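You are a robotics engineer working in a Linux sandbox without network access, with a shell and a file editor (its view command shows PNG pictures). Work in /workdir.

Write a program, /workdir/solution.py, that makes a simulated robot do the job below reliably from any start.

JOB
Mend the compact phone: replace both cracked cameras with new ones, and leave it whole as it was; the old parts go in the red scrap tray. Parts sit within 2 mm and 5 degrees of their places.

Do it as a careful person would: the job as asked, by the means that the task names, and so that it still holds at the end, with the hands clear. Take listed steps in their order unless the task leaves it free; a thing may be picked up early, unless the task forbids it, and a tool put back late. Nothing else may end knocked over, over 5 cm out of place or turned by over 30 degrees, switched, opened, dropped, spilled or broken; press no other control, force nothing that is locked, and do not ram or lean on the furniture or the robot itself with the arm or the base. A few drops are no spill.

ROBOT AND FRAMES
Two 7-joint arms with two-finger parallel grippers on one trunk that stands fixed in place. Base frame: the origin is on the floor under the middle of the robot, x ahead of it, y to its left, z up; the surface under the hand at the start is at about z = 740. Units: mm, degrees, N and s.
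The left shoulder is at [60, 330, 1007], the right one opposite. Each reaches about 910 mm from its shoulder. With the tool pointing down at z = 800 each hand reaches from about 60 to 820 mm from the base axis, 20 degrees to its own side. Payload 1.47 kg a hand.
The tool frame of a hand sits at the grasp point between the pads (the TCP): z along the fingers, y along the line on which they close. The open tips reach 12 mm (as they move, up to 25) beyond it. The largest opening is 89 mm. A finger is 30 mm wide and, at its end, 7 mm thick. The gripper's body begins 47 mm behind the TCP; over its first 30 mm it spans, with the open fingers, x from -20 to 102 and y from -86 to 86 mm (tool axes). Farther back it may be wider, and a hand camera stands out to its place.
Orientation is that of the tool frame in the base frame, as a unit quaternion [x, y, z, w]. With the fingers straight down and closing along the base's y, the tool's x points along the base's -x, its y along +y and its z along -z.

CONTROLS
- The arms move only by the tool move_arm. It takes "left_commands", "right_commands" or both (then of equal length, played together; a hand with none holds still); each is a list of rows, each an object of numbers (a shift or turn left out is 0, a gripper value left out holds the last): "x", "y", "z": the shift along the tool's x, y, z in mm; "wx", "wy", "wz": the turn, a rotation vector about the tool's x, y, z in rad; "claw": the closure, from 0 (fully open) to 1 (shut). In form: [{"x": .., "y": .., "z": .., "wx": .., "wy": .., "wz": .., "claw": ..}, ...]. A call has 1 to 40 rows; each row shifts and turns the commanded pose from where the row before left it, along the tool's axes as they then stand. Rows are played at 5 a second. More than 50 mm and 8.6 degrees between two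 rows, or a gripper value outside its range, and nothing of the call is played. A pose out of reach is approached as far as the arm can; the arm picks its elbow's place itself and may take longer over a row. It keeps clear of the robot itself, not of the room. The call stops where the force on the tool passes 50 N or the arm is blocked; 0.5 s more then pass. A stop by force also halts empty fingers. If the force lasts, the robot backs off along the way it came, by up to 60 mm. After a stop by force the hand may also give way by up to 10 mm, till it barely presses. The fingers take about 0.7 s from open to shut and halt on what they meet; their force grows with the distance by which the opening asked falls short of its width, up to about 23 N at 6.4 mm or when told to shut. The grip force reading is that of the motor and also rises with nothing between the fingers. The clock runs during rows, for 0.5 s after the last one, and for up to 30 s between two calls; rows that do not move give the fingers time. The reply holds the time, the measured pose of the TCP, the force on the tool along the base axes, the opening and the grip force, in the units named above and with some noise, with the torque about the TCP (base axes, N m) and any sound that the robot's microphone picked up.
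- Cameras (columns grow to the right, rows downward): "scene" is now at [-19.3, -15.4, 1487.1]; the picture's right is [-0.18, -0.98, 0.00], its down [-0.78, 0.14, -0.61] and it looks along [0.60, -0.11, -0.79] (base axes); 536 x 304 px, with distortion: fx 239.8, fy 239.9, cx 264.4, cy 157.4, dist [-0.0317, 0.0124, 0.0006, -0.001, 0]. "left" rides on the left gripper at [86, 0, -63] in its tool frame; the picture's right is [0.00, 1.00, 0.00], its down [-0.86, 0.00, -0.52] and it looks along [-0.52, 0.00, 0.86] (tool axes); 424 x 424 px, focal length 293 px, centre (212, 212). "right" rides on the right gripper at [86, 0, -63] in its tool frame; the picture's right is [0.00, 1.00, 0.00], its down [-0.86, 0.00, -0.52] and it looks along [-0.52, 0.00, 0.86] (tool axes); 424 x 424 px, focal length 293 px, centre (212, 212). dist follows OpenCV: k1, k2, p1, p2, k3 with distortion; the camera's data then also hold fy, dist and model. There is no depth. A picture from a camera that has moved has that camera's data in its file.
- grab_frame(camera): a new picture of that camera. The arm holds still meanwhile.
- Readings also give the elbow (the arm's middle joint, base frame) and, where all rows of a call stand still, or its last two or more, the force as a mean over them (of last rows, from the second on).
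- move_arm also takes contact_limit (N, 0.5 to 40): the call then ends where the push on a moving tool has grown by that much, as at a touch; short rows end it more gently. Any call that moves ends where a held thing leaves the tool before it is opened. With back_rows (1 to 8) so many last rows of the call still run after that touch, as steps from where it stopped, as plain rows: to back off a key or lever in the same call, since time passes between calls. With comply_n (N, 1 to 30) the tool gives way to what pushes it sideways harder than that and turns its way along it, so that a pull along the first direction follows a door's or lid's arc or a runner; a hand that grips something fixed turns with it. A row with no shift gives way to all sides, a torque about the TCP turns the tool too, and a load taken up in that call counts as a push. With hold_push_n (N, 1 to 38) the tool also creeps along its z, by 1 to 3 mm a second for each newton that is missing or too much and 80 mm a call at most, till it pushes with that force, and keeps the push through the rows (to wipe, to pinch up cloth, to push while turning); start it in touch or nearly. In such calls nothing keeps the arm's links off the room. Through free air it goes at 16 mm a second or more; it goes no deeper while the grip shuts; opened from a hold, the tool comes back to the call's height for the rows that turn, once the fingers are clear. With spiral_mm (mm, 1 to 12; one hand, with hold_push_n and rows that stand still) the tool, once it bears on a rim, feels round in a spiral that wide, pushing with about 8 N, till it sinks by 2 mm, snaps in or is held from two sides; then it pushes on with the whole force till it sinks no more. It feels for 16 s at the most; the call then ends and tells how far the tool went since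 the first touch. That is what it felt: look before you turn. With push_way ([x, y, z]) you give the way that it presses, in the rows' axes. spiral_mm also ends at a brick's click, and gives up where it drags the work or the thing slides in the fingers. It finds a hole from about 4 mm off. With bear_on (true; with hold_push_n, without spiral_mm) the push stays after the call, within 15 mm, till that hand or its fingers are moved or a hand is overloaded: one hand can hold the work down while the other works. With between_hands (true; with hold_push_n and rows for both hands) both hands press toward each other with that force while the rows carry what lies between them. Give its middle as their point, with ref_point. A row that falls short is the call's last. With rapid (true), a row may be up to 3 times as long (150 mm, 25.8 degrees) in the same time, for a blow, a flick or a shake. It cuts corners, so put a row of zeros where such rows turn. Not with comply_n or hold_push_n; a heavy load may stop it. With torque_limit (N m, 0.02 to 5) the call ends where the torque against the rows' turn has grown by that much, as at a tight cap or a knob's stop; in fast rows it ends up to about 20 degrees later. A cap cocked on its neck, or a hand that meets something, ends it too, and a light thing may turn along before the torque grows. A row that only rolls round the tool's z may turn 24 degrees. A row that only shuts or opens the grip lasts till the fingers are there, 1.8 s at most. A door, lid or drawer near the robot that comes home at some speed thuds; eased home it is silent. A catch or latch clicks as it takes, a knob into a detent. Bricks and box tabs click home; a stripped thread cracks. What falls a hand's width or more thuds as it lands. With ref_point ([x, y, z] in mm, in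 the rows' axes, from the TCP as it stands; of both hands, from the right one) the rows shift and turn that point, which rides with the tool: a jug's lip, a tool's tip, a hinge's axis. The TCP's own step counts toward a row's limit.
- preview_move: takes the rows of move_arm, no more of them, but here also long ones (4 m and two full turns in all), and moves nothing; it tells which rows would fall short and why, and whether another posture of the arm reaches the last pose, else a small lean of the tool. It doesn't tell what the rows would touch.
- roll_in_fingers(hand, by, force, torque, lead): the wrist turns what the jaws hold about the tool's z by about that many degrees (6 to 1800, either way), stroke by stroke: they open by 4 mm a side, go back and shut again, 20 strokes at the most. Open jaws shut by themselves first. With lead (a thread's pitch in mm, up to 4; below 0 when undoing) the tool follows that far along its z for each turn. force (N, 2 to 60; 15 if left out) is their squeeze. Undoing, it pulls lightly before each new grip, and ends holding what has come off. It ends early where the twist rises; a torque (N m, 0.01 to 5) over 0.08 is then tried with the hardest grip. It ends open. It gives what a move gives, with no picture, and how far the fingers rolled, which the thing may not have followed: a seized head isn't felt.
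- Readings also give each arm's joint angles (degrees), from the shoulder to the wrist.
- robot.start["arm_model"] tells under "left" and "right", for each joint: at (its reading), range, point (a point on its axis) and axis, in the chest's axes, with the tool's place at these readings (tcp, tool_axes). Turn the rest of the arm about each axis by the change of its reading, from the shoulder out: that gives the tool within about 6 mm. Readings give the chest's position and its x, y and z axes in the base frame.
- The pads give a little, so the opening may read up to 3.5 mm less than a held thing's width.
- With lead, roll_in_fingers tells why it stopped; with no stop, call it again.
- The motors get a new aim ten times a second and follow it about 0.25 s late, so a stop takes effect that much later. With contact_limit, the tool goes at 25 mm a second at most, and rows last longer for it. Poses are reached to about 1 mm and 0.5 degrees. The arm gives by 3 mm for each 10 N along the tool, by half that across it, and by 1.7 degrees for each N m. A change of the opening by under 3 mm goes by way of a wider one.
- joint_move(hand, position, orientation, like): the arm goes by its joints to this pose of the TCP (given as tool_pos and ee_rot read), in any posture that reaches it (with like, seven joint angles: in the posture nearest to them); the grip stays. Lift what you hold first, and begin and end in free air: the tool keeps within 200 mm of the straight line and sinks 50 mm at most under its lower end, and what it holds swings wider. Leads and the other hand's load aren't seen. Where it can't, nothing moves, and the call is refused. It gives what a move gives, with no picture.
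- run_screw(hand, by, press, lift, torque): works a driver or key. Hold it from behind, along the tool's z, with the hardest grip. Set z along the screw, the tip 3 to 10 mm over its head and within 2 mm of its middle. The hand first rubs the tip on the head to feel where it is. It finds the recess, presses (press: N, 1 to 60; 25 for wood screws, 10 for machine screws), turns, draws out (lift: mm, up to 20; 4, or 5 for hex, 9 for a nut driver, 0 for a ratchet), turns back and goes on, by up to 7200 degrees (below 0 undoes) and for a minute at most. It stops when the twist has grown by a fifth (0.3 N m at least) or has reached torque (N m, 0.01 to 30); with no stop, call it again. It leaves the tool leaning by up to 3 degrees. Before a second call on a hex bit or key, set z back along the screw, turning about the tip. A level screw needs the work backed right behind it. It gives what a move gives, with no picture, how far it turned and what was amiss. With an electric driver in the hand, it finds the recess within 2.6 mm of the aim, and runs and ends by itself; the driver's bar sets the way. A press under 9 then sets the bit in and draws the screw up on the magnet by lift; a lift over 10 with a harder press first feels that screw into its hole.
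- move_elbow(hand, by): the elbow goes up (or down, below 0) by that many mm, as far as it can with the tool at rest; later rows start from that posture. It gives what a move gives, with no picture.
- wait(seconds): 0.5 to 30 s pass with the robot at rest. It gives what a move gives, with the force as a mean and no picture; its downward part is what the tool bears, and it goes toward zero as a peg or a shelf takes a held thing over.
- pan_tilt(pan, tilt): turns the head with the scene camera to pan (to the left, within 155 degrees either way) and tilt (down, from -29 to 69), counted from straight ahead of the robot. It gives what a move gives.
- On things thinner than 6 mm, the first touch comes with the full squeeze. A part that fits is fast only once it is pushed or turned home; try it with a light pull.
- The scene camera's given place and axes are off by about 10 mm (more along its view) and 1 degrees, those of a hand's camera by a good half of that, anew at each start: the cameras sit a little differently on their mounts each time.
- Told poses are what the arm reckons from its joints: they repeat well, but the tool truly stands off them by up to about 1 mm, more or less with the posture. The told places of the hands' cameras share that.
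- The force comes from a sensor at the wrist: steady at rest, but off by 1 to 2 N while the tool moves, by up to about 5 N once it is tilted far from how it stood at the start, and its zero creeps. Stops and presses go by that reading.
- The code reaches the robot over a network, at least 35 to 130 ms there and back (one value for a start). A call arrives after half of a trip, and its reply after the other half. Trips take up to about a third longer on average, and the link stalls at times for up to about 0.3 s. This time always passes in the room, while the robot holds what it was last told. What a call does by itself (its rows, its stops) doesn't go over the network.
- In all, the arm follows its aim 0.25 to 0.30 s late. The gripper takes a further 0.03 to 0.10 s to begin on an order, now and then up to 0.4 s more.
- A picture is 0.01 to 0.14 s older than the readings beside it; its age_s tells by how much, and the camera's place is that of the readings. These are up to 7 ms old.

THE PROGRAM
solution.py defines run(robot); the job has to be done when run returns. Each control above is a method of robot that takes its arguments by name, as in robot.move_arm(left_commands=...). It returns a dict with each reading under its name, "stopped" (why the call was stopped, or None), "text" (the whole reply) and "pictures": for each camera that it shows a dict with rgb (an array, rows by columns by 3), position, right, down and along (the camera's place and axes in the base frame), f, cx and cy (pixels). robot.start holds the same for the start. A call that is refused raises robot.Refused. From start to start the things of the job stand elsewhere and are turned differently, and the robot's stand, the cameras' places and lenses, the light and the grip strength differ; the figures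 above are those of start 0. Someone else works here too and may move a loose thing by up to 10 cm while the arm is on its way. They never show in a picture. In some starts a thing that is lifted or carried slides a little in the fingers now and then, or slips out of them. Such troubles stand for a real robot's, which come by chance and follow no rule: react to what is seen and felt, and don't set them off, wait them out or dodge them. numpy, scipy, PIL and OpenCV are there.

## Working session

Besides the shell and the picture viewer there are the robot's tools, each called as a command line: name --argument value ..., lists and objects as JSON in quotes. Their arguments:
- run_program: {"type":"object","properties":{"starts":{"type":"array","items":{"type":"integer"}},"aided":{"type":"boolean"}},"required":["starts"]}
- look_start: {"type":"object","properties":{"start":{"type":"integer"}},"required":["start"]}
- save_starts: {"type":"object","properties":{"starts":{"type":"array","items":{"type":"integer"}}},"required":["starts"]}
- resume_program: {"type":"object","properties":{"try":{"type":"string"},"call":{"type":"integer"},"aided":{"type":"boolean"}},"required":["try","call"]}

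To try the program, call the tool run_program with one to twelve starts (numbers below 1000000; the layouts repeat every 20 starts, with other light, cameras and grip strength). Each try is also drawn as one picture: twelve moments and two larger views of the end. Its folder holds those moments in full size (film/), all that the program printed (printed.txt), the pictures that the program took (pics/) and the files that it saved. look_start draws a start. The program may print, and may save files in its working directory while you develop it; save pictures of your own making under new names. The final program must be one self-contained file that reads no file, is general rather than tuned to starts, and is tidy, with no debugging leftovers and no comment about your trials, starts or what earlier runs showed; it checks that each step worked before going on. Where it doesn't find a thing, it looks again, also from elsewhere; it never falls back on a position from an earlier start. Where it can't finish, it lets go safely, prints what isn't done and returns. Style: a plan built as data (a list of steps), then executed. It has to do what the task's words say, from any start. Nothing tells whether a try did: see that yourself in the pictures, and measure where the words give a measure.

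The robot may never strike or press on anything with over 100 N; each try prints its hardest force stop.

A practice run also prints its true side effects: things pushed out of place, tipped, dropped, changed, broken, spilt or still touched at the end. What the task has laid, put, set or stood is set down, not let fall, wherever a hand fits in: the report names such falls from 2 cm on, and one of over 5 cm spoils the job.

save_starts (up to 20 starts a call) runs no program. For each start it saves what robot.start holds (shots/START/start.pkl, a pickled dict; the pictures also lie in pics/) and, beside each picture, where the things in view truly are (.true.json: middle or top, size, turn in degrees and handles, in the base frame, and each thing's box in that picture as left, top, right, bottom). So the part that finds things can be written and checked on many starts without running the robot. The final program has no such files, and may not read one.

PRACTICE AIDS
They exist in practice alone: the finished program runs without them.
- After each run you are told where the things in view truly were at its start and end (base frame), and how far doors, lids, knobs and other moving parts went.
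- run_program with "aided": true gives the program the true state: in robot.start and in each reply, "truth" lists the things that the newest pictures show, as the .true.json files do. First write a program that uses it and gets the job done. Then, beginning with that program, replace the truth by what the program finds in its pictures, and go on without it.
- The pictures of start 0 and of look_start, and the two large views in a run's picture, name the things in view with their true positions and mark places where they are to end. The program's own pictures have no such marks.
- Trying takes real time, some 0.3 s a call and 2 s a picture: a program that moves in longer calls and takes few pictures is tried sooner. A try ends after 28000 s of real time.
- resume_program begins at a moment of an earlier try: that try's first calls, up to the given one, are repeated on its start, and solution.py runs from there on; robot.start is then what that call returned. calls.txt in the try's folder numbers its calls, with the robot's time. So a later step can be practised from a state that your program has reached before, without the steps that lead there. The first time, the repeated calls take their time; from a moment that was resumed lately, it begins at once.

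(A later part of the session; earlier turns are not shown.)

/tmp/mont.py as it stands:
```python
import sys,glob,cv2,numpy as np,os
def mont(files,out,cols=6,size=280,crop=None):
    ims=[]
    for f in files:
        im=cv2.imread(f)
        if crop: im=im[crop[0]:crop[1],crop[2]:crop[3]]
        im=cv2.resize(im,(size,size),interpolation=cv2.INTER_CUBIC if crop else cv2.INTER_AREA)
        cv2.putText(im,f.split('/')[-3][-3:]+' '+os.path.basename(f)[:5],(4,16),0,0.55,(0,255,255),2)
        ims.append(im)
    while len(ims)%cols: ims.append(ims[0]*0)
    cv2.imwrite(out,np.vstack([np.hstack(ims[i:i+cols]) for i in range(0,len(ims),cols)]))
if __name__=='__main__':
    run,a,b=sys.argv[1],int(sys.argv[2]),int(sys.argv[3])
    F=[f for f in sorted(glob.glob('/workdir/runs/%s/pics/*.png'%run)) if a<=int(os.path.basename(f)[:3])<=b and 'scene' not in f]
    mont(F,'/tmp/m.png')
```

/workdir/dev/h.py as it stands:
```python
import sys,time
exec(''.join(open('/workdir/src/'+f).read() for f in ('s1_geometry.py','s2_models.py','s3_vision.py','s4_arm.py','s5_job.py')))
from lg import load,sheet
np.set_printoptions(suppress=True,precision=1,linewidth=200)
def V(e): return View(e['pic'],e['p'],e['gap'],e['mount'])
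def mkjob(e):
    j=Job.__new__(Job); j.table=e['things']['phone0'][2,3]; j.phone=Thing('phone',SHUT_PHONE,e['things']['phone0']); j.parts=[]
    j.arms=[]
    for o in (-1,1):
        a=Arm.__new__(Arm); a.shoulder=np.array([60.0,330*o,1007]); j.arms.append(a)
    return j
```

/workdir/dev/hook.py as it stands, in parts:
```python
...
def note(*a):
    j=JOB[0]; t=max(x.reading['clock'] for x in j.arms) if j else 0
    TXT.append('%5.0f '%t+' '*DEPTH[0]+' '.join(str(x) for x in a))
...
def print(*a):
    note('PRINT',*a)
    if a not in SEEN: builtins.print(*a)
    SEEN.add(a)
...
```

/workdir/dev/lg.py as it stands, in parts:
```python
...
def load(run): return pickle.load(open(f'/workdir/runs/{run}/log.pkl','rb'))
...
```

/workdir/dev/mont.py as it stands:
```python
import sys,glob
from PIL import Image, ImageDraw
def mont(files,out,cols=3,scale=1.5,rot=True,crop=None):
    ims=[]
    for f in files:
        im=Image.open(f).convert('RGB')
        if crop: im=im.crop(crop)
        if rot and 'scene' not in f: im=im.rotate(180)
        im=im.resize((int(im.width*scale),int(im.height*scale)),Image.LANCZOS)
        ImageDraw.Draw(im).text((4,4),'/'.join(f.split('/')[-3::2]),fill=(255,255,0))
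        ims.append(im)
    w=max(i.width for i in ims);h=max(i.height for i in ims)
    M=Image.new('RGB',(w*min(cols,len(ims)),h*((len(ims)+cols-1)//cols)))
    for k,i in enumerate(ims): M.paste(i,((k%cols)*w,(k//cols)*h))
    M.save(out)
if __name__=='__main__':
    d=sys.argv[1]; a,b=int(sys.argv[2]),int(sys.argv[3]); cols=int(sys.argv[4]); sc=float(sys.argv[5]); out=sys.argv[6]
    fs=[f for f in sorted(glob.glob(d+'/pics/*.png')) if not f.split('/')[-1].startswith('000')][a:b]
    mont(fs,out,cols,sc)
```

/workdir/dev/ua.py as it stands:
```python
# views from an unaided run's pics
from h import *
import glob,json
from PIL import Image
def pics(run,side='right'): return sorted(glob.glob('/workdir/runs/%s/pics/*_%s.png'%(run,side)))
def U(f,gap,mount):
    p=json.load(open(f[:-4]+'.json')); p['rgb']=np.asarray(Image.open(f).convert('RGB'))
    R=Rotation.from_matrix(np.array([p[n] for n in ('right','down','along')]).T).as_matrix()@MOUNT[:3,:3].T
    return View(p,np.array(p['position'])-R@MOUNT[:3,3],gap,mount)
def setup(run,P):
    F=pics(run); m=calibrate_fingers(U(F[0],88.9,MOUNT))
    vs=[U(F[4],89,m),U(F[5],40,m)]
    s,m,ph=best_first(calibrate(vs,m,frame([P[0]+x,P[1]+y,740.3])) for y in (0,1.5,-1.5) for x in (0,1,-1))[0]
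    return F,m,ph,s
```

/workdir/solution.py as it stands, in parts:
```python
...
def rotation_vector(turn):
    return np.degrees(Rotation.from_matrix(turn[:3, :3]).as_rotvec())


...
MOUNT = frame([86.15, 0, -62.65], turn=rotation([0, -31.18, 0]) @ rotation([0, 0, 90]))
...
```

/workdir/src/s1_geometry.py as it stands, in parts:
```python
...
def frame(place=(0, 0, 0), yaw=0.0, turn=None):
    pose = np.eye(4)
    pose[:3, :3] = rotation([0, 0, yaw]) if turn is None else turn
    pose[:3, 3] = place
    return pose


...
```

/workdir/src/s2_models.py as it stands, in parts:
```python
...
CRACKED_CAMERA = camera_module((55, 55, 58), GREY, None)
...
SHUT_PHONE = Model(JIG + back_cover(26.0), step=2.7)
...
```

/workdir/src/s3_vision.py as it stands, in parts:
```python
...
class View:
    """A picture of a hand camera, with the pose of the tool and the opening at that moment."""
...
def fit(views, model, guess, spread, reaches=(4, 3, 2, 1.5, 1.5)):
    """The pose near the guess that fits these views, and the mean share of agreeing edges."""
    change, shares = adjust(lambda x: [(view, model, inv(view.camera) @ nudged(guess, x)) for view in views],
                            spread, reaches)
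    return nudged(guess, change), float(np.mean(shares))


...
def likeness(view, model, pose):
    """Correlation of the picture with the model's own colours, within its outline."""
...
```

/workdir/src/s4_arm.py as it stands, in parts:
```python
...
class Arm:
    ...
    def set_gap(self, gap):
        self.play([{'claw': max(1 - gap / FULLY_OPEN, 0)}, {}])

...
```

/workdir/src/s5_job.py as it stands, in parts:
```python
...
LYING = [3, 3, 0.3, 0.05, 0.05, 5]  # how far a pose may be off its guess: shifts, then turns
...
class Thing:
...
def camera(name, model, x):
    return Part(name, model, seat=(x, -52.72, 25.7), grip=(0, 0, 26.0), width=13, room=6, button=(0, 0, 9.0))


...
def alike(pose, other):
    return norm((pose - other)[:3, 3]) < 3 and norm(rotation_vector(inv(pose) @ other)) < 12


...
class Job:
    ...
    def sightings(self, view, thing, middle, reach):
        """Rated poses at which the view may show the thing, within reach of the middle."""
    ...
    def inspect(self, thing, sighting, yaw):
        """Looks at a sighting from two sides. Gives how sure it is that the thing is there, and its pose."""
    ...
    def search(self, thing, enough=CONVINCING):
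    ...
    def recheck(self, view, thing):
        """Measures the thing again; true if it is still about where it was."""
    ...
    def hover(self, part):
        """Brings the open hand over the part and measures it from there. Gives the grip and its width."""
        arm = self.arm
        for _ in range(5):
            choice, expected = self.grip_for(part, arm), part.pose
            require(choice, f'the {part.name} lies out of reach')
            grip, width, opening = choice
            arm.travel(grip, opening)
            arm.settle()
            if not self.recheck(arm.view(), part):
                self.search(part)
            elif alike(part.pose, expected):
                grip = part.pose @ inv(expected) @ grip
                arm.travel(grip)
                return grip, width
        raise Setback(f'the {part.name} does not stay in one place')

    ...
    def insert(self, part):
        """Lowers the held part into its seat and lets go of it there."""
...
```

```bash
cd /workdir && cat build.sh dev/hook.py; cat dev/sum.sh; cat dev/chk.py; cat dev/lg.py
```

```text
#!/bin/bash
# usage: build.sh [extra files]  -> solution.py
cd /workdir; cat src/s1_geometry.py src/s2_models.py src/s3_vision.py src/s4_arm.py src/s5_job.py "$@" > solution.py; python3 -c "
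import ast;ast.parse(open('/workdir/solution.py').read())" && wc -l solution.py


# ================= development only
import pickle, time, traceback, builtins
np.set_printoptions(suppress=True, precision=1, linewidth=220)
LOG=[]; TXT=[]; JOB=[None]; DEPTH=[0]; TRUTH={}
def note(*a):
    j=JOB[0]; t=max(x.reading['clock'] for x in j.arms) if j else 0
    TXT.append('%5.0f '%t+' '*DEPTH[0]+' '.join(str(x) for x in a))
SEEN=set()
def print(*a):
    note('PRINT',*a)
    if a not in SEEN: builtins.print(*a)
    SEEN.add(a)
def show(x):
    if isinstance(x,Thing): return x.name
    if isinstance(x,Arm): return x.side
    if isinstance(x,np.ndarray) and x.shape==(4,4): return 'T(%.1f %.1f %.1f y%.1f t%.1f)'%(*x[:3,3],heading(x[:3,0]),tilt(x))
    if isinstance(x,(float,np.floating)): return '%.2f'%x
    if isinstance(x,View): return 'v%d'%getattr(x,'n',-1)
    if isinstance(x,(list,tuple)): return '['+' '.join(show(y) for y in x[:4])+']'
    if isinstance(x,Model): return [k for k,v in globals().items() if v is x][0]
    return str(x)
def traced(cls,name,after=None,before=True):
    f=getattr(cls,name)
    def g(self,*a,**k):
        if before: note(name,*[show(x) for x in a]); DEPTH[0]+=1
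        try: r=f(self,*a,**k)
        finally:
            if before: DEPTH[0]-=1
        if after: note(name,'->',after(self,r,*a))
        return r
    setattr(cls,name,g)
ATTEMPTS=10
traced(Job,'push_free',lambda s,r,c:'',False)
traced(Arm,'unfold',lambda s,r:s.joints,False)
for n in ('survey','take_off','scrap','fit_in','search','grasp','lay_down','insert','press'): traced(Job,n)
LAST=[0]
_rate=rate; RATES=[]
def rate(*a):
    r=_rate(*a); RATES.append(r[0]); return r
def best(): 
    b=max(RATES) if RATES else -1; RATES.clear(); return '%.2f'%b
def rel(self,t):
    s=show(t.pose) if t.pose is not None else 'None'
    if isinstance(t,Part) and t.pose is not None and misplacement(t.model,t.pose,self.seat(t))<8:
        d=inv(self.seat(t))@t.pose; s+=' seat %s y%.1f mis %.2f'%(d[:3,3],heading(d[:3,0]),misplacement(t.model,t.pose,self.seat(t)))
    return s
traced(Job,'recheck',lambda s,r,v,t:'%s %s %s %s %s'%(t.name,show(v),r,best(),rel(s,t)),False)
traced(Job,'inspect',lambda s,r,t,g,y:(best(),'%s at %s: %s'%(t.name,g[:3,3],show(r)))[1],False)
traced(Job,'confirm',lambda s,r,t,*a:'%s %s %s %s'%(t.name,r,best(),rel(s,t)),False)
traced(Job,'sightings',lambda s,r,v,t,*a:(best(),'%s %s %s'%(t.name,show(v),show(r[:2])))[1],False)
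traced(Job,'measure_held',lambda s,r,p:'%s %s held %s rot %s phone %s'%(np.round(RATES,2).tolist(),best(),(hand(p.grip)@s.arm.held)[:3,3].round(2).tolist(),rotation_vector(hand(p.grip)@s.arm.held),show(s.phone.pose)),False)
traced(Arm,'feel_down',lambda s,r,g,*a:'%.2f xy %s F %s gap %.1f'%(r,(s.tool-g)[:2,3],s.reading[s.side+'_wrist_force'],s.gap),False)
traced(Arm,'set_gap',lambda s,r,*g:'%.1f F %s'%(s.gap,s.reading[s.side+'_wrist_force']),False)
_call=Arm.call
def call(self,control,**k):
    g=self.gap; r=_call(self,control,**k)
    for l in r['text'].split('\n'):
        if l.startswith('heard') or 'out of reach' in l: note('~',l.replace('approached as far as the arm can:','')[:90],'F',self.reading[self.side+'_wrist_force'],'z %.1f'%self.tool[2,3])
    if r.get('stopped') and 'contact_limit' not in k: note('~ STOP',r['stopped'][:140])
    if self.part and abs(g-self.gap)>.35: note('~ gap %.1f -> %.1f at'%(g,self.gap),self.tool[:3,3])
    self.last=r
    return r
Arm.call=call
_view=Arm.view
CPU_LIMIT=230
def view(self):
    if time.process_time()>CPU_LIMIT or len(LOG)>190: raise RuntimeError('dev limit')
    v=_view(self); v.n=len(LOG); r=self.last
    tr=[o for o in r.get('truth',[]) if any(w in o['name'] for w in ('camera','cover','tray','spares','battery'))]
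    LOG.append(dict(tag='v%d'%v.n,cam=self.side,pic=r['pictures'][self.side],p=self.tool[:3,3],gap=self.gap,joints=self.joints,bearing=self.bearing(self.aim),truth=tr,mount=self.mount,t=self.reading['clock'],
        things={t.name+str(i):t.pose for i,t in enumerate([JOB[0].phone,JOB[0].tray,JOB[0].board]+JOB[0].parts)}))
    for o in tr:
        key=(tuple(o['centre']),o['yaw'],o['tilt'])
        old=TRUTH.setdefault(o['name'],[])
        if key not in old: old.append(key); note('   *',o['name'],*key)
    return v
Arm.view=view
_init=Job.__init__
def init(self,robot): _init(self,robot); JOB[0]=self
Job.__init__=init
_run=run
def run(robot):
    t=time.time()
    try: _run(robot)
    except Exception: print(traceback.format_exc()[-(40 if 'dev limit' in traceback.format_exc()[-30:] else 600):])
    finally:
        builtins.print('cpu %.0f'%time.process_time(),'clock',TXT[-1][:6],'pics',len(LOG))
        pickle.dump(LOG,open('log.pkl','wb')); open('trace.txt','w').write('\n'.join(TXT)+'\n')
#!/bin/bash
# notable lines of a batch
for d in /workdir/runs/$1_*; do echo "== $(basename $d)"; grep -E 'PRINT|~ gap|STOP|False|thud|reach|pop, |snap, ' $d/trace.txt | cut -c1-${2:-150} | head -${3:-14}; done
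# last true pose of each part in a batch (hook logs)
import sys,glob,pickle,numpy as np
for d in sorted(glob.glob('/workdir/runs/%s_*'%sys.argv[1])):
    L=pickle.load(open(d+'/log.pkl','rb'))
    P=[o for o in L[0]['truth'] if o['name']=='back cover'] or [o for e in L[:4] for o in e['truth'] if o['name']=='back cover']
    P=np.array(P[0]['centre'])
    last={}
    for e in L:
        for n in {o['name'] for o in e['truth']}:
            os=[o for o in e['truth'] if o['name']==n]
            if 'camera' in n and len(os)<2: continue
            last[n]=os
    s=d.split('/')[-1]
    for n in ('grey battery','fresh camera','antenna cover','back cover','cracked camera'):
        s+=' | '+n[:4]+' '+' '.join('(%d %d %d y%d t%d)'%(*(np.array(o['centre'])-[P[0],P[1],0]),o['yaw']+90,o['tilt']) if n!='cracked camera' else '(%d %d %d)'%tuple(np.array(o['centre'])-[P[0]+50,P[1]+235,0]) for o in last.get(n,[]))
    print(s)
import pickle, numpy as np, cv2, sys
def load(run): return pickle.load(open(f'/workdir/runs/{run}/log.pkl','rb'))
def sheet(ims,out,cols,labels=None):
    H=max(i.shape[0] for i in ims); W=max(i.shape[1] for i in ims)
    rows=(len(ims)+cols-1)//cols
    S=np.zeros((rows*H,cols*W,3),np.uint8)
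    for k,i in enumerate(ims):
        i=np.ascontiguousarray(i)
        if i.ndim==2: i=np.dstack([i]*3)
        if labels: cv2.putText(i,str(labels[k]),(3,12),cv2.FONT_HERSHEY_SIMPLEX,0.45,(255,255,0),1)
        S[k//cols*H:k//cols*H+i.shape[0],k%cols*W:k%cols*W+i.shape[1]]=i
    cv2.imwrite(out,S[:,:,::-1])
if __name__=='__main__':
    L=load(sys.argv[1]); tags=sys.argv[3:]
    E=[e for t in tags for e in L if e['tag']==t]
    sheet([e['pic']['rgb'][::-1,::-1].copy() if e['cam']!='scene' else e['pic']['rgb'] for e in E],'/tmp/s.png',int(sys.argv[2]),[e['tag'] for e in E])
def proj(pic,X):
    d=np.asarray(X,float)-pic['position']
    return np.stack([pic['cx']+pic['f']*(d@pic['right'])/(d@pic['along']),pic['cy']+pic['f']*(d@pic['down'])/(d@pic['along'])],-1)
def crop(rgb,c,r,s,gain=1):
    M=np.array([[-s,0,(c[0]+r)*s],[0,-s,(c[1]+r)*s]],float)
    o=cv2.warpAffine(rgb,M,(int(2*r*s),int(2*r*s)),flags=cv2.INTER_CUBIC)
    return np.clip(255*(o/255.)**(1/gain),0,255).astype(np.uint8)
def ortho(pic,c,z,w,h,s,gain=1.0):
    # picture: right = -x, down = +y  (as the turned hand picture)
    xs=c[0]+w/2-(np.arange(int(w*s))+.5)/s; ys=c[1]-h/2+(np.arange(int(h*s))+.5)/s
    X,Y=np.meshgrid(xs,ys); uv=proj(pic,np.stack([X,Y,np.full_like(X,z)],-1)).astype(np.float32)
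    o=cv2.remap(pic['rgb'],uv[...,0],uv[...,1],cv2.INTER_CUBIC)
    return np.clip(255*(o/255.)**(1/gain),0,255).astype(np.uint8)
def grid(o,w,h,s,step=10):
    o=o.copy()
    for x in np.arange(-(w//2//step)*step,w/2,step):
        u=int((w/2-x)*s); o[::4,min(u,o.shape[1]-1)]=(255,0,255); cv2.putText(o,str(int(x)),(u+2,o.shape[0]-4),0,0.4,(255,255,0),1)
    for y in np.arange(-(h//2//step)*step,h/2,step):
        v=int((h/2+y)*s); o[min(v,o.shape[0]-1),::4]=(255,0,255); cv2.putText(o,str(int(y)),(2,v-2),0,0.4,(255,255,0),1)
    return o
def get(L,t): return [e for e in L if e['tag']==t][0]
```

```bash
cd /workdir && cat > /tmp/m3.py <<'E'
import sys; sys.path.insert(0,'/tmp')
from mont import *
run=sys.argv[1]
F=sorted(f for f in glob.glob('/workdir/runs/%s/pics/*.png'%run) if 'scene' not in f)
mont(F[-24:],'/tmp/m.png',cols=8,size=210)
E
python3 /tmp/m3.py 047_start311
```

```text
(no output)
```

View /tmp/m.png

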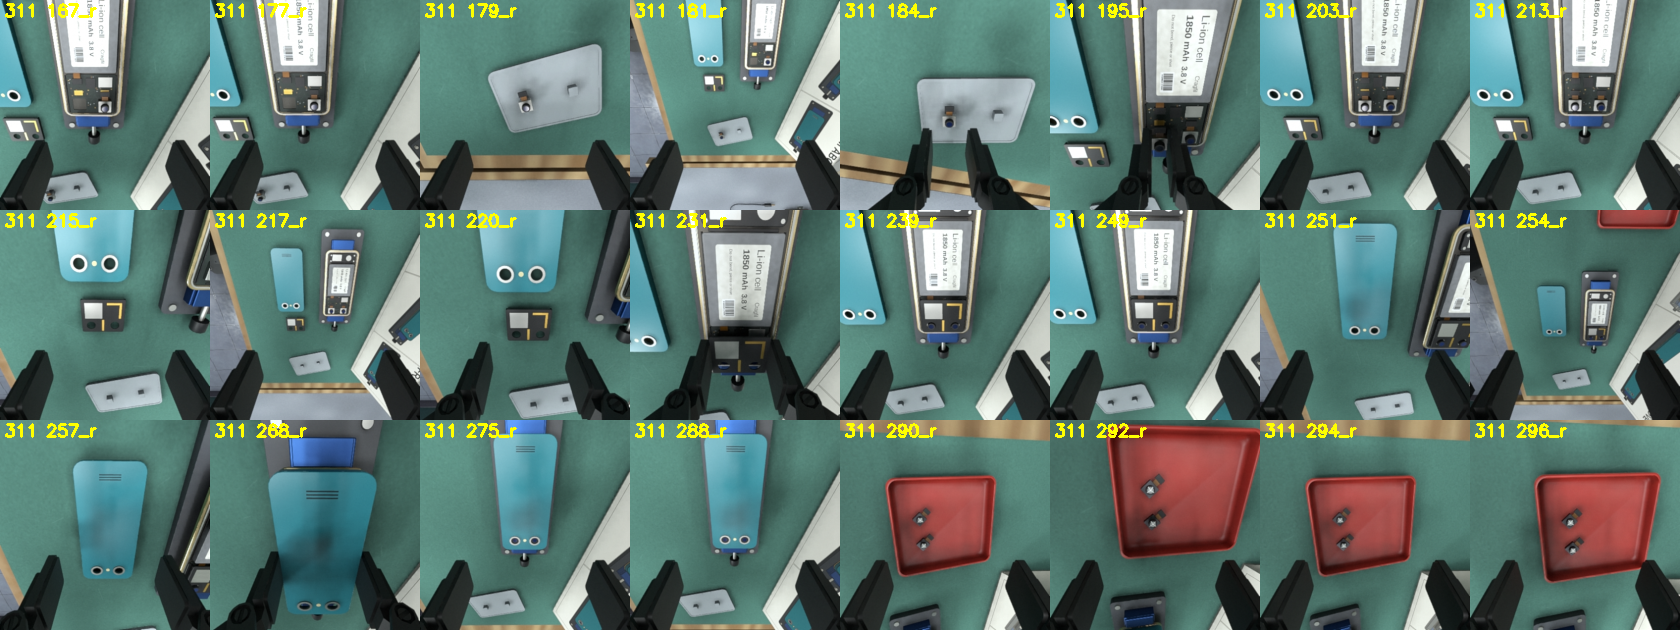

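```bash
cd /workdir && cat > dev/ends.py <<'E'
# four key pictures of each unaided try in a batch
import sys,glob,json,os,cv2,numpy as np
runs=sorted(glob.glob('/workdir/runs/%s_*'%sys.argv[1]))
cols=[]
for r in runs:
    F=sorted(f for f in glob.glob(r+'/pics/*.png') if 'scene' not in f)
    z=[json.load(open(f[:-4]+'.json'))['position'][2] for f in F]
    high=[i for i in range(len(F)) if z[i]>1000]
    shut=max(i for i in range(len(F)) if (lambda im:((im[...,0]>im[...,2]+35)&(im[...,0]>im[...,1]-5)).mean()>0.05)(cv2.imread(F[i])[:,140:290].astype(int)))
    ims=[]
    for i,crop in ((high[-2]-2,(130,290,132,292)),(high[-1]-2,(130,290,132,292)),(shut,(10,310,62,362)),(len(F)-1,(62,362,62,362))):
        im=cv2.imread(F[i])[crop[0]:crop[1],crop[2]:crop[3]]
        im=cv2.resize(im,(250,250),interpolation=cv2.INTER_CUBIC)
        cv2.putText(im,r.split('start')[-1]+' '+os.path.basename(F[i])[:5],(4,16),0,0.55,(0,255,255),2); ims.append(im)
    cols.append(np.hstack(ims))
while len(cols)%2: cols.append(cols[0]*0)
h=len(cols)//2
cv2.imwrite('/tmp/m.png',np.hstack([np.vstack(cols[:h]),np.vstack(cols[h:])]))
E
python3 dev/ends.py 047
```

```text
(no output)
```

View /tmp/m.png

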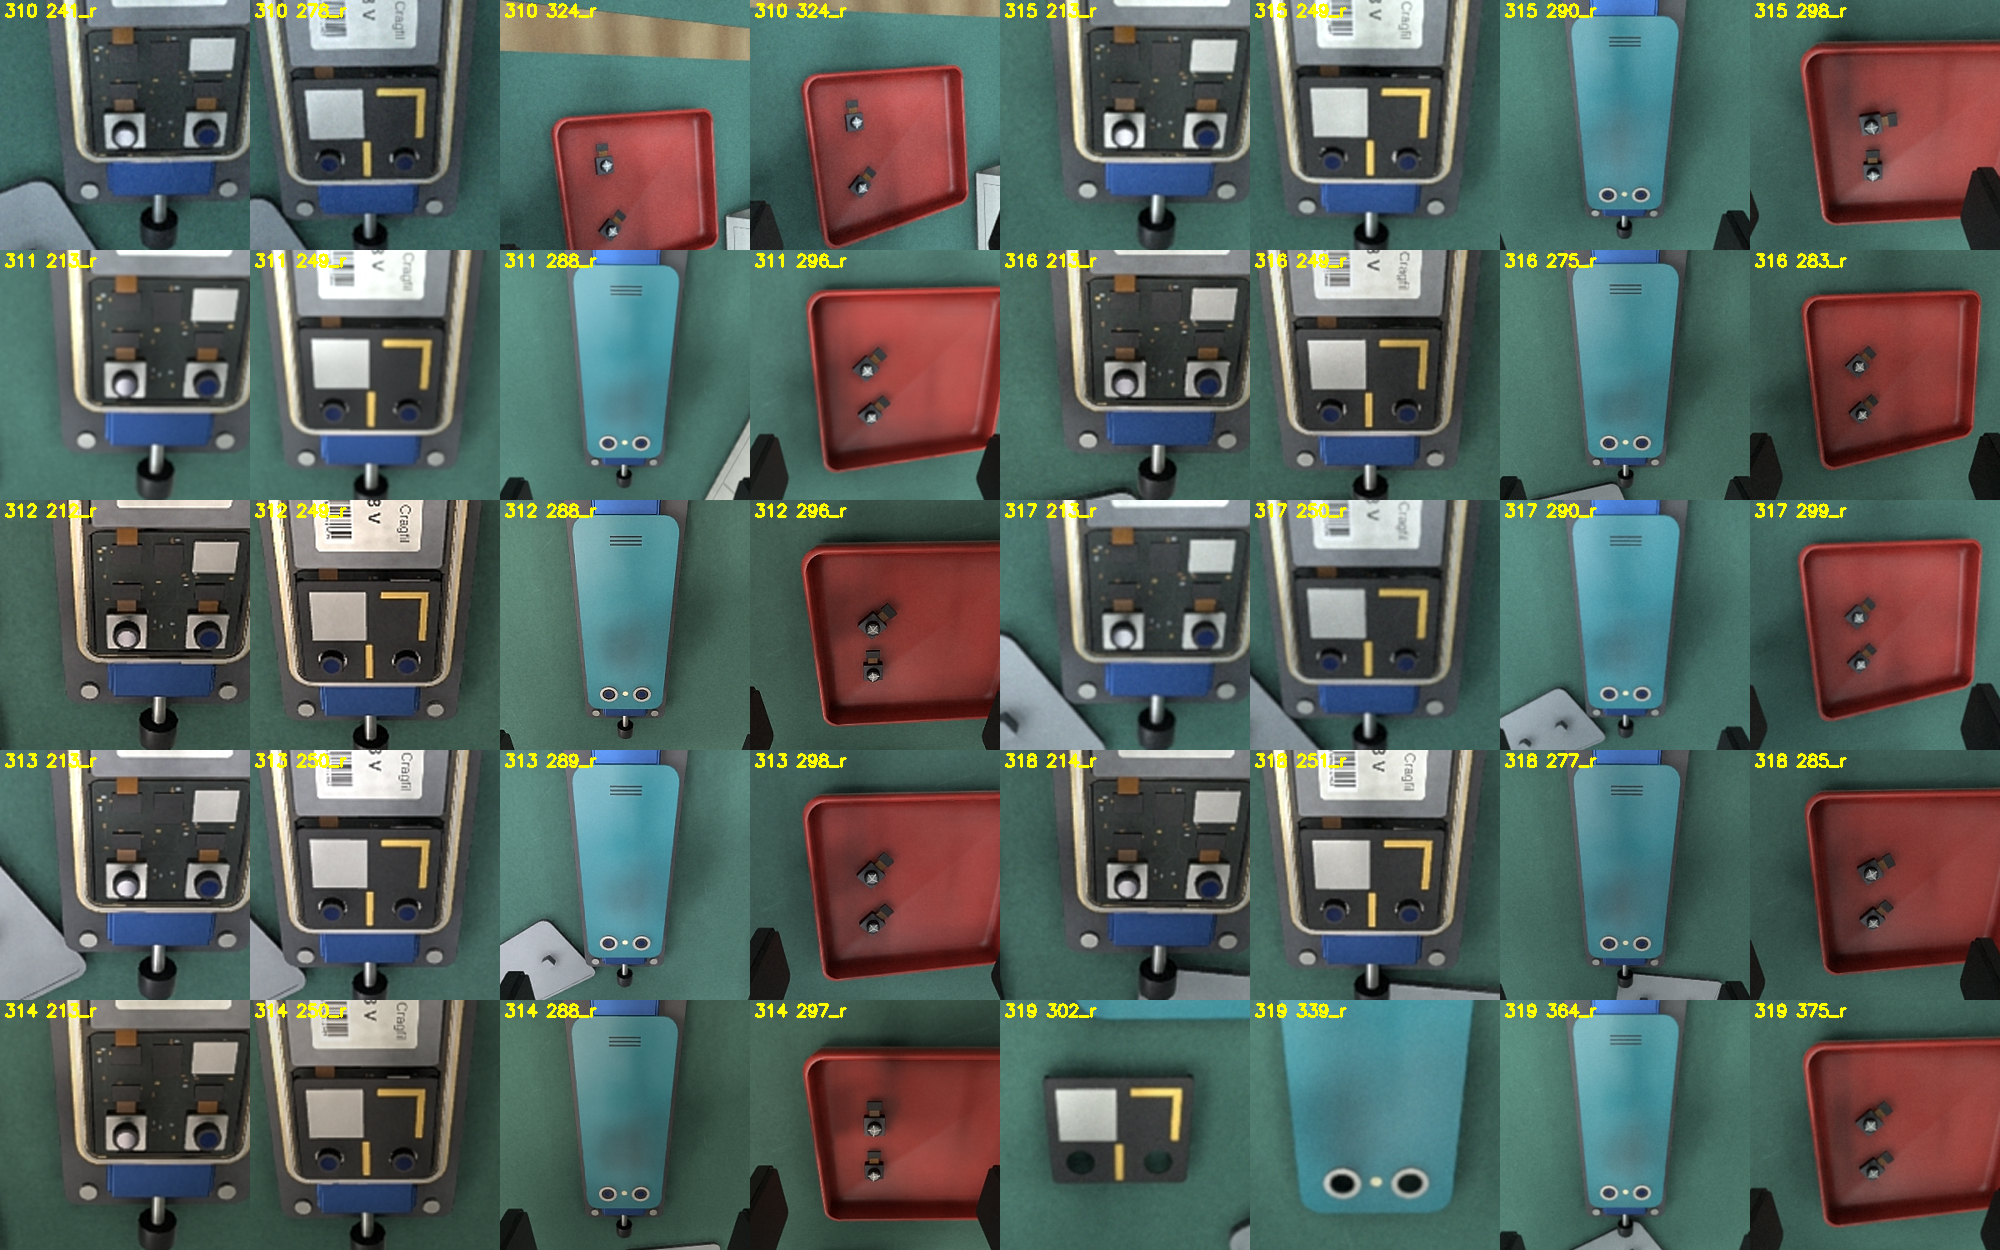

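```bash
cd /workdir && ls runs/047_start319/pics/*.png | tail -22 | xargs -n1 basename | tr '\n' ' '; ls runs/047_start310/pics/*.png | tail -7 | xargs -n1 basename | tr '\n' ' '; cat > /tmp/m4.py <<'E'
import sys; sys.path.insert(0,'/tmp')
from mont import *
A=sorted(glob.glob('/workdir/runs/047_start319/pics/*_right.png')); B=sorted(glob.glob('/workdir/runs/047_start310/pics/*_right.png'))
mont([B[-5],A[-20],A[-13],A[-5]],'/tmp/m.png',cols=4,size=424)
E
python3 /tmp/m4.py; ./build.sh dev/hook.py
```

```text
273_right.png 284_right.png 292_right.png 300_right.png 302_right.png 304_right.png 306_right.png 309_right.png 320_right.png 328_right.png 337_right.png 339_right.png 341_right.png 343_right.png 346_right.png 357_right.png 364_right.png 367_right.png 369_right.png 371_right.png 373_right.png 375_right.png 296_right.png 303_right.png 316_right.png 318_right.png 320_right.png 322_right.png 324_right.png 1444 solution.py
```

View /tmp/m.png

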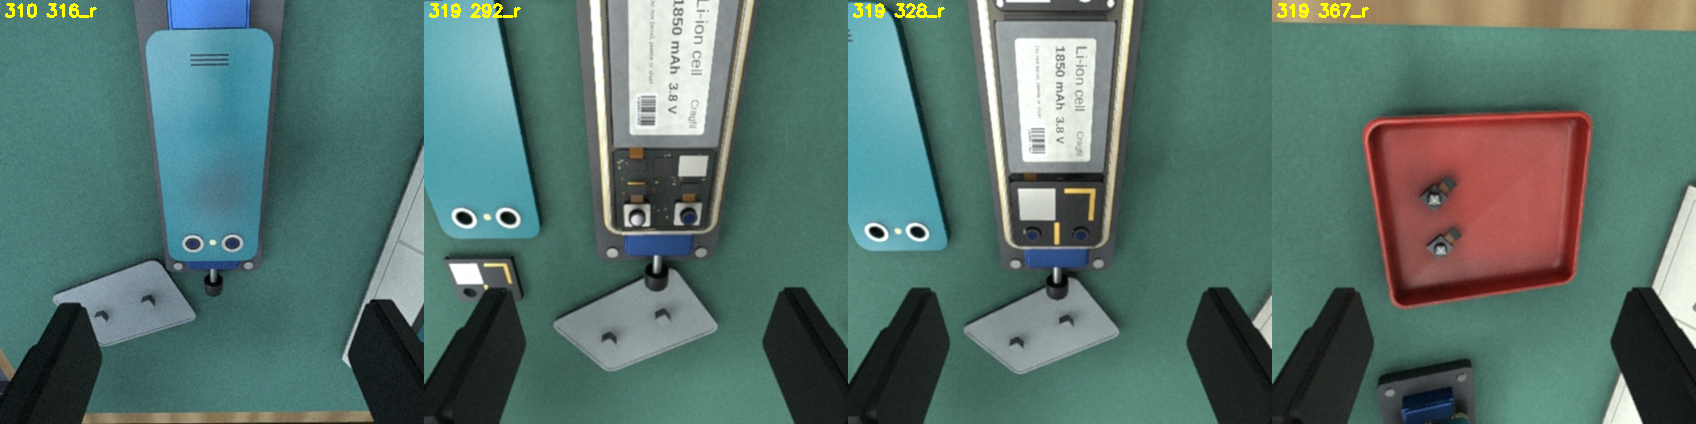

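run_program --starts '[319]' --aided true

```text
start 319: the program ran to its end; ended at 333 s after 263 calls; force stops 0; side effects: none; picture: runs/048_start319/film.png
truly, at the start (base frame, mm): fresh camera middle [593.0, -282.0, 755.0], turned -57.0 degrees; fresh camera middle [635.0, -255.0, 755.0], turned -57.0 degrees; back cover middle [630.0, -100.0, 771.0], turned -90.0 degrees; mend scrap top [680.0, 135.0, 744.0], turned -90.0 degrees; red scrap tray middle [680.0, 135.0, 750.0], turned -90.0 degrees; spares board middle [617.0, -272.0, 745.0], turned -57.0 degrees; screen window middle [620.0, 378.0, 752.0], turned -90.0 degrees; front cover middle [538.0, 410.0, 749.0], turned -90.0 degrees
truly, at the end (base frame, mm): back cover middle [630.0, -100.0, 771.0], turned -90.0 degrees; mend scrap top [680.0, 135.0, 744.0], turned -90.0 degrees; front cover middle [538.0, 410.0, 749.0], turned -90.0 degrees; back shell middle [525.0, 615.0, 745.0], turned -90.0 degrees; number keypad middle [620.0, 446.0, 754.0], turned -90.0 degrees; screen window middle [620.0, 378.0, 752.0], turned -90.0 degrees; fascia parts board middle [610.0, 410.0, 745.0], turned -90.0 degrees
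The phone is mended.
cpu 14 clock   333  pics 61
```

```bash
cd /workdir && ./build.sh && cmp solution.py bak/final_047.py; cd dev && cat > /tmp/t319b.py <<'E'
import sys; sys.path.insert(0,'/workdir/dev')
from ua import *
L=load('048_start319')
for e in L[3:60:9]:
    p=e['pic']; R=Rotation.from_matrix(np.array([p[n] for n in ('right','down','along')]).T).as_matrix()@MOUNT[:3,:3].T
    print(R.T@(np.array(p['position'])-e['p']), e['things']['phone0'][:3,3], e['mount'][:3,3], rotation_vector(inv(MOUNT)@e['mount']))
F,m,ph,s=setup('047_start319',(630,-100)); print(m[:3,3],rotation_vector(inv(MOUNT)@m),ph[:3,3])
E
python3 /tmp/t319b.py; grep -n "recheck" /workdir/runs/048_start319/trace.txt | cut -c1-150
```

```text
1354 solution.py
[ 86.8  -0.9 -62.7] [ 628.7 -100.3  738.6] [ 85.7  -3.2 -59.1] [0.2 0.  0.1]
[ 85.5  -1.  -62.7] [ 628.9 -100.3  738.7] [ 85.7  -3.5 -59.1] [0.2 0.2 0.1]
[ 86.9  -1.2 -63. ] [ 628.9 -100.3  738.7] [ 85.7  -3.5 -59.1] [0.2 0.2 0.1]
[ 85.8  -0.9 -62.5] [ 628.9 -100.3  738.7] [ 85.7  -3.5 -59.1] [0.2 0.2 0.1]
[ 85.7  -1.  -62.5] [ 628.5 -100.   738.9] [ 85.7  -3.5 -59.1] [0.2 0.2 0.1]
[ 85.8  -0.9 -62.3] [ 628.7 -100.   739. ] [ 85.7  -3.5 -59.1] [0.2 0.2 0.1]
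[ 85.9  -1.1 -62.8] [ 628.5 -100.1  739.1] [ 85.7  -3.5 -59.1] [0.2 0.2 0.1]
[ 85.8  -3.7 -59.4] [0.3 0.3 0.1] [ 627.6 -100.4  738.8]
33:   46  recheck -> back cover v12 True 0.96 T(628.6 -100.1 764.7 y-0.1 t0.1) seat [-0.3  0.2 -0. ] y-0.0 mis 0.40
36:   51   recheck -> back cover v14 True 0.85 T(628.6 -100.6 764.9 y-0.1 t0.1) seat [-0.3 -0.3  0.2] y-0.0 mis 0.48
45:   70  recheck -> back cover v15 True 0.96 T(527.0 -115.3 738.7 y-0.0 t0.0)
47:   72  recheck -> antenna cover v16 True 0.90 T(628.6 -140.8 766.1 y0.1 t0.1) seat [-0.3  0.5  0.2] y0.1 mis 0.63
49:   78   recheck -> antenna cover v18 True 0.98 T(628.8 -140.8 766.3 y-0.1 t0.1) seat [-0.1  0.5  0.5] y-0.1 mis 0.49
57:   97  recheck -> antenna cover v19 True 0.86 T(511.3 -220.1 739.0 y-0.3 t0.0)
62:  106  recheck -> cracked camera v22 True 0.73 T(615.7 -152.7 764.5 y-0.1 t0.1) seat [-0.2  0.3 -0. ] y-0.1 mis 0.40
64:  113   recheck -> cracked camera v24 True 0.68 T(615.7 -152.7 764.4 y-0.0 t0.1) seat [-0.1  0.3 -0.1] y-0.0 mis 0.29
69:  123  recheck -> scrap tray v25 True 0.98 T(678.9 134.4 737.7 y-0.1 t0.1)
73:  134  recheck -> cracked camera v26 True 0.77 T(648.4 110.1 742.4 y-52.0 t0.0)
75:  135  recheck -> scrap tray v27 True 0.87 T(678.9 134.6 737.6 y-0.1 t0.1)
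76:  138  recheck -> cracked camera v28 True 0.74 T(641.6 -152.4 764.5 y0.5 t0.1) seat [-0.2  0.6 -0. ] y0.5 mis 0.74
78:  145   recheck -> cracked camera v30 True 0.68 T(641.5 -152.8 764.4 y0.2 t0.1) seat [-0.3  0.2 -0. ] y0.3 mis 0.48
83:  156  recheck -> scrap tray v31 True 0.96 T(679.2 135.0 737.7 y-0.0 t0.1)
87:  166  recheck -> cracked camera v32 True 0.77 T(648.9 145.9 742.4 y-50.3 t0.0)
90:  170  recheck -> new camera v33 True 0.81 T(636.4 -258.6 750.0 y32.5 t0.0)
92:  176   recheck -> new camera v35 True 0.82 T(636.5 -258.4 750.0 y32.5 t0.0)
101:  196  recheck -> new camera v37 True 0.74 T(641.6 -152.6 765.2 y0.3 t0.0) seat [0.1 0.  0.5] y0.3 mis 0.18
105:  206  recheck -> new camera v38 True 0.76 T(641.7 -152.1 765.2 y0.5 t0.0) seat [0.2 0.6 0.5] y0.6 mis 0.71
107:  208  recheck -> new camera v39 True 0.77 T(594.7 -285.8 750.2 y32.6 t0.0)
109:  213   recheck -> new camera v41 True 0.82 T(594.9 -285.6 750.1 y32.9 t0.0)
118:  233  recheck -> new camera v43 True 0.69 T(615.7 -152.6 765.3 y0.8 t0.0) seat [-0.1  0.1  0.5] y0.8 mis 0.35
122:  241  recheck -> new camera v44 True 0.68 T(615.6 -152.2 765.3 y0.5 t0.0) seat [-0.1  0.6  0.6] y0.6 mis 0.65
124:  243  recheck -> antenna cover v45 True 0.94 T(511.4 -220.2 739.1 y-0.1 t0.0)
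126:  248   recheck -> antenna cover v47 True 0.92 T(511.3 -220.0 739.3 y-0.3 t0.0)
135:  270  recheck -> antenna cover v49 True 0.88 T(628.5 -141.0 767.0 y0.0 t0.0) seat [-0.   0.1  0.7] y0.0 mis 0.09
138:  280  recheck -> antenna cover v50 True 0.92 T(628.6 -140.4 766.9 y0.1 t0.0) seat [0.1 0.6 0.6] y0.1 mis 0.70
140:  282  recheck -> back cover v51 True 0.96 T(526.8 -115.4 738.8 y-0.1 t0.0)
143:  287   recheck -> back cover v53 True 0.93 T(527.0 -115.4 738.9 y-0.1 t0.0)
152:  309  recheck -> back cover v55 True 0.96 T(628.7 -99.8 765.9 y-0.1 t0.0) seat [0.1 0.3 0.8] y-0.1 mis 0.39
155:  321  recheck -> back cover v56 True 0.95 T(628.8 -100.2 764.8 y-0.1 t0.0) seat [ 0.3 -0.1 -0.3] y-0.1 mis 0.42
157:  324  recheck -> scrap tray v57 True 0.87 T(678.9 134.7 737.7 y-0.1 t0.1)
158:  325  recheck -> cracked camera v58 True 0.77 T(648.7 110.2 742.4 y-52.1 t0.0)
160:  327  recheck -> scrap tray v59 True 0.87 T(678.7 134.9 737.8 y-0.0 t0.1)
161:  328  recheck -> cracked camera v60 True 0.75 T(648.8 146.3 742.4 y-50.3 t0.0)
```

```bash
cd /workdir/dev && cat > /tmp/t319c.py <<'E'
import sys; sys.path.insert(0,'/workdir/dev')
from ua import *
L=load('048_start319')
A=[];B=[]
def rot(p): return Rotation.from_matrix(np.array([p[n] for n in ('right','down','along')]).T).as_matrix()@MOUNT[:3,:3].T
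for e in L:
    A.append(np.hstack([rot(e['pic']),np.eye(3)])); B.append(np.array(e['pic']['position'])-e['p'])
A=np.vstack(A);B=np.hstack(B); x=np.linalg.lstsq(A,B,rcond=None)[0]; print(x,np.std(A@x-B))
m=L[-1]['mount']; ph=L[25]['things']['phone0']
def U2(n,gap):
    f='/workdir/runs/047_start319/pics/%03d_right.png'%n
    p=json.load(open(f[:-4]+'.json')); p['rgb']=np.asarray(Image.open(f).convert('RGB'))
    return View(p,np.array(p['position'])-rot(p)@x[:3]-x[3:],gap,m)
j=Job.__new__(Job); j.table=ph[2,3]; j.phone=Thing('phone',SHUT_PHONE,ph); j.parts=[]
part=camera('c',CRACKED_CAMERA,13); part.fallen=True
class FA:
    def look(s,*a): return s.q.pop(0)
    def aside(s,*a): return 0
j.arm=FA()
for a,b,c in ((145,148,151),(161,163,166),(176,178,181),(190,192,196),(205,207,210)):
    j.arm.q=[U2(a,89),U2(b,89)]
    sc,pose=j.inspect(part,frame([ph[0,3]+10,ph[1,3]+48,ph[2,3]+30.6]),0)
    print(a,'%.2f'%sc,(inv(ph)@pose)[:3,3],rotation_vector(pose))
    for gap in (19,20.5):
        v=U2(c,gap)
        p,share=fit([v],part.model,pose,LYING)
        part.pose=pose
        print('   hover share %.2f like %.2f'%(share,likeness(v,part.model,p)),(p-pose)[:3,3],'recheck',j.recheck(v,part),[('%.2f'%s,rotation_vector(o)) for s,o in j.sightings(v,part,pose[:3,3],12)[:3]])
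E
python3 /tmp/t319c.py
```

```text
[ 86.2   0.  -62.9  -1.1  -0.4  -0.4] 0.1644830683930282
145 0.66 [ 7.9 49.2 30.7] [-0.  -0.  -0.6]
   hover share 0.62 like 0.57 [ 0.1 -0.3  0. ] recheck True [('0.59', array([-0. , -0. , -0.5])), ('0.59', array([-0. ,  0. , -0.8])), ('0.59', array([-0. , -0. , -0.3]))]
   hover share 0.62 like 0.57 [ 0.1 -0.3  0. ] recheck True [('0.59', array([-0. , -0. , -0.5])), ('0.59', array([-0. , -0. , -0.3])), ('0.59', array([ 127.1,    0.3, -127.1]))]
161 0.68 [ 7.6 49.2 32. ] [-6.7  2.1 -1.7]
   hover share 0.66 like 0.57 [-0.   0.3 -0.1] recheck True [('0.58', array([-0. ,  0. , -1.2])), ('0.58', array([-0., -0., -1.])), ('0.58', array([-0. ,  0. , -1.5]))]
   hover share 0.66 like 0.57 [-0.   0.3 -0.1] recheck True [('0.58', array([-0. ,  0. , -1.2])), ('0.58', array([-0., -0., -1.])), ('0.58', array([-0. ,  0. , -1.5]))]
176 0.68 [ 8.  49.3 30.8] [-0.  -0.   0.6]
   hover share 0.61 like 0.52 [-0.  -0.3  0. ] recheck True [('0.57', array([-0. ,  0. , -0.2])), ('0.56', array([ 126.9,    0.8, -126.9])), ('0.55', array([ 0. , -0. , -0.2]))]
   hover share 0.61 like 0.52 [-0.  -0.3  0. ] recheck True [('0.57', array([-0. ,  0. , -0.2])), ('0.56', array([ 126.9,    0.8, -126.9])), ('0.55', array([ 0. , -0. , -0.2]))]
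190 0.66 [ 8.  49.6 31. ] [ 0.  -0.   0.1]
   hover share 0.62 like 0.54 [-0.2 -0.2 -0. ] recheck True [('0.58', array([-0. , -0. , -0.2])), ('0.58', array([-0. ,  0. , -0.3])), ('0.55', array([-127. ,    0.7,  127. ]))]
   hover share 0.62 like 0.54 [-0.2 -0.2 -0. ] recheck True [('0.58', array([-0. , -0. , -0.2])), ('0.58', array([-0. ,  0. , -0.3])), ('0.55', array([-127. ,    0.7,  127. ]))]
205 0.65 [ 7.9 49.3 30.8] [-0.   0.  -0.5]
   hover share 0.59 like 0.56 [-0.2 -0.  -0. ] recheck True [('0.61', array([-126.9,    0.8,  126.9])), ('0.60', array([0. , 0. , 0.1])), ('0.58', array([-0. , -0. , -0.6]))]
   hover share 0.59 like 0.56 [-0.2 -0.  -0. ] recheck False [('0.64', array([-126.8,    1. ,  126.8])), ('0.61', array([-126.9,    0.8,  126.9])), ('0.60', array([0. , 0. , 0.1]))]
```

```bash
cd /workdir && ls dev && python3 - <<'E'
p='src/s5_job.py'; s=open(p).read()
old="""                self.search(part)
            elif alike(part.pose, expected):
"""
new="""                self.search(part)
                arm.set_gap(opening)
            if alike(part.pose, expected):
"""
assert s.count(old)==1
open(p,'w').write(s.replace(old,new))
E
cat > dev/blindhover.py <<'E'


# every close-up check in hover fails
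import sys
_recheck2=Job.recheck
def recheck2(self,v,t):
    if sys._getframe(1).f_code.co_name=='hover':
        note('forced False'); return False
    return _recheck2(self,v,t)
Job.recheck=recheck2
E
./build.sh dev/hook.py dev/blindhover.py
```

```text
a1.py
a2.py
arm1.py
c1.py
c2.py
c3.py
c4.py
c5.py
c6.py
c7.py
c8.py
chk.py
e1.py
e2.py
e3.py
e4.py
e5.py
e6.py
e7.py
e8.py
e9.py
ed.py
ends.py
h.py
hook.py
lg.py
lib0.py
m1.py
m2.py
m3.py
m4.py
m5.py
m6.py
mont.py
p1.py
p2.py
p3.py
p4.py
p5.py
p6.py
p7.py
p8.py
p9.py
sum.sh
t1.py
t2.py
t3.py
t4.py
t5.py
t6.py
tv.py
ua.py
v0.py
vv.py
x1.py
x2.py
x3.py
x4.py
x5.py
x6.py
1455 solution.py
```

run_program --starts '[319,223,264,310]' --aided true

```text
start 319: the program ran to its end; ended at 412 s after 309 calls; force stops 0; side effects: none; picture: runs/049_start319/film.png
truly, at the start (base frame, mm): fresh camera middle [593.0, -282.0, 755.0], turned -57.0 degrees; fresh camera middle [635.0, -255.0, 755.0], turned -57.0 degrees; back cover middle [630.0, -100.0, 771.0], turned -90.0 degrees; mend scrap top [680.0, 135.0, 744.0], turned -90.0 degrees; red scrap tray middle [680.0, 135.0, 750.0], turned -90.0 degrees; spares board middle [617.0, -272.0, 745.0], turned -57.0 degrees; screen window middle [620.0, 378.0, 752.0], turned -90.0 degrees; front cover middle [538.0, 410.0, 749.0], turned -90.0 degrees
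truly, at the end (base frame, mm): back cover middle [630.0, -100.0, 771.0], turned -90.0 degrees; mend scrap top [680.0, 135.0, 744.0], turned -90.0 degrees; front cover middle [538.0, 410.0, 749.0], turned -90.0 degrees; back shell middle [525.0, 615.0, 745.0], turned -90.0 degrees; number keypad middle [620.0, 446.0, 754.0], turned -90.0 degrees; screen window middle [620.0, 378.0, 752.0], turned -90.0 degrees; fascia parts board middle [610.0, 410.0, 745.0], turned -90.0 degrees; spares board middle [617.0, -272.0, 745.0], turned -57.0 degrees
The phone is mended.
cpu 41 clock   412  pics 84

start 223: the program ran to its end; ended at 737 s after 450 calls; force stops 0; side effects: none; picture: runs/049_start223/film.png
truly, at the start (base frame, mm): fresh camera middle [527.0, -85.0, 755.0], turned -84.0 degrees; fresh camera middle [577.0, -80.0, 755.0], turned -84.0 degrees; back cover middle [680.0, 50.0, 771.0], turned -90.0 degrees; mend scrap top [730.0, 285.0, 744.0], turned -90.0 degrees; spares board middle [553.0, -87.0, 745.0], turned -84.0 degrees; red scrap tray middle [730.0, 285.0, 750.0], turned -90.0 degrees
truly, at the end (base frame, mm): grey battery middle [683.0, 36.0, 771.0], turned -91.0 degrees; antenna cover middle [552.0, 157.0, 742.0], turned -90.0 degrees; back cover middle [576.0, 50.0, 745.0], turned -90.0 degrees; cracked camera middle [701.0, 313.0, 748.0], turned -90.0 degrees; cracked camera middle [701.0, 276.0, 748.0], turned -90.0 degrees; mend scrap top [730.0, 285.0, 744.0], turned -90.0 degrees; front cover middle [588.0, 560.0, 749.0], turned -90.0 degrees
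scrap the second cracked camera: other parts were heard to come loose
see that the battery is fast: there is no room to lay the battery down
see that the battery is fast: the battery slipped out of the fingers
see that the battery is fast: the fingers missed the battery
Not done: see that the battery is fast; fit the first new camera; fit the second new camera; fit the antenna cover; fit the back cover; see that the first cracked camera is in the tray; see that the second cracked camera is in the tray
cpu 131 clock   737  pics 136

start 264: the program ran to its end; ended at 468 s after 338 calls; force stops 0; side effects: none; picture: runs/049_start264/film.png
truly, at the start (base frame, mm): fresh camera middle [599.0, -277.0, 755.0], turned -124.0 degrees; fresh camera middle [640.0, -305.0, 755.0], turned -124.0 degrees; back cover middle [630.0, -50.0, 771.0], turned -90.0 degrees; mend scrap top [680.0, 185.0, 744.0], turned -90.0 degrees; spares board middle [617.0, -295.0, 745.0], turned -124.0 degrees; red scrap tray middle [680.0, 185.0, 750.0], turned -90.0 degrees
truly, at the end (base frame, mm): back cover middle [630.0, -50.0, 771.0], turned -90.0 degrees; mend scrap top [680.0, 185.0, 744.0], turned -90.0 degrees; front cover middle [538.0, 460.0, 749.0], turned -90.0 degrees; screen window middle [620.0, 428.0, 752.0], turned -90.0 degrees; number keypad middle [620.0, 496.0, 754.0], turned -90.0 degrees; fascia parts board middle [610.0, 460.0, 745.0], turned -90.0 degrees; back shell middle [525.0, 665.0, 745.0], turned -90.0 degrees; spares board middle [617.0, -295.0, 745.0], turned -124.0 degrees
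fit the antenna cover: the fingers missed the antenna cover
The phone is mended.
cpu 54 clock   468  pics 98

start 310: the program ran to its end; ended at 548 s after 374 calls; force stops 0; side effects: none; picture: runs/049_start310/film.png
truly, at the start (base frame, mm): fresh camera middle [574.0, -154.0, 755.0], turned -67.0 degrees; fresh camera middle [620.0, -134.0, 755.0], turned -67.0 degrees; back cover middle [680.0, 0.0, 771.0], turned -90.0 degrees; mend scrap top [730.0, 235.0, 744.0], turned -90.0 degrees; spares board middle [599.0, -148.0, 745.0], turned -67.0 degrees; red scrap tray middle [730.0, 235.0, 750.0], turned -90.0 degrees
truly, at the end (base frame, mm): antenna cover middle [680.0, -41.0, 770.0], turned -90.0 degrees; back cover middle [680.0, 0.0, 771.0], turned -90.0 degrees; cracked camera middle [703.0, 213.0, 748.0], turned -140.0 degrees; cracked camera middle [701.0, 265.0, 748.0], turned -90.0 degrees; mend scrap top [730.0, 235.0, 744.0], turned -90.0 degrees; front cover middle [588.0, 510.0, 749.0], turned -90.0 degrees
The phone is mended.
cpu 55 clock   548  pics 100
```

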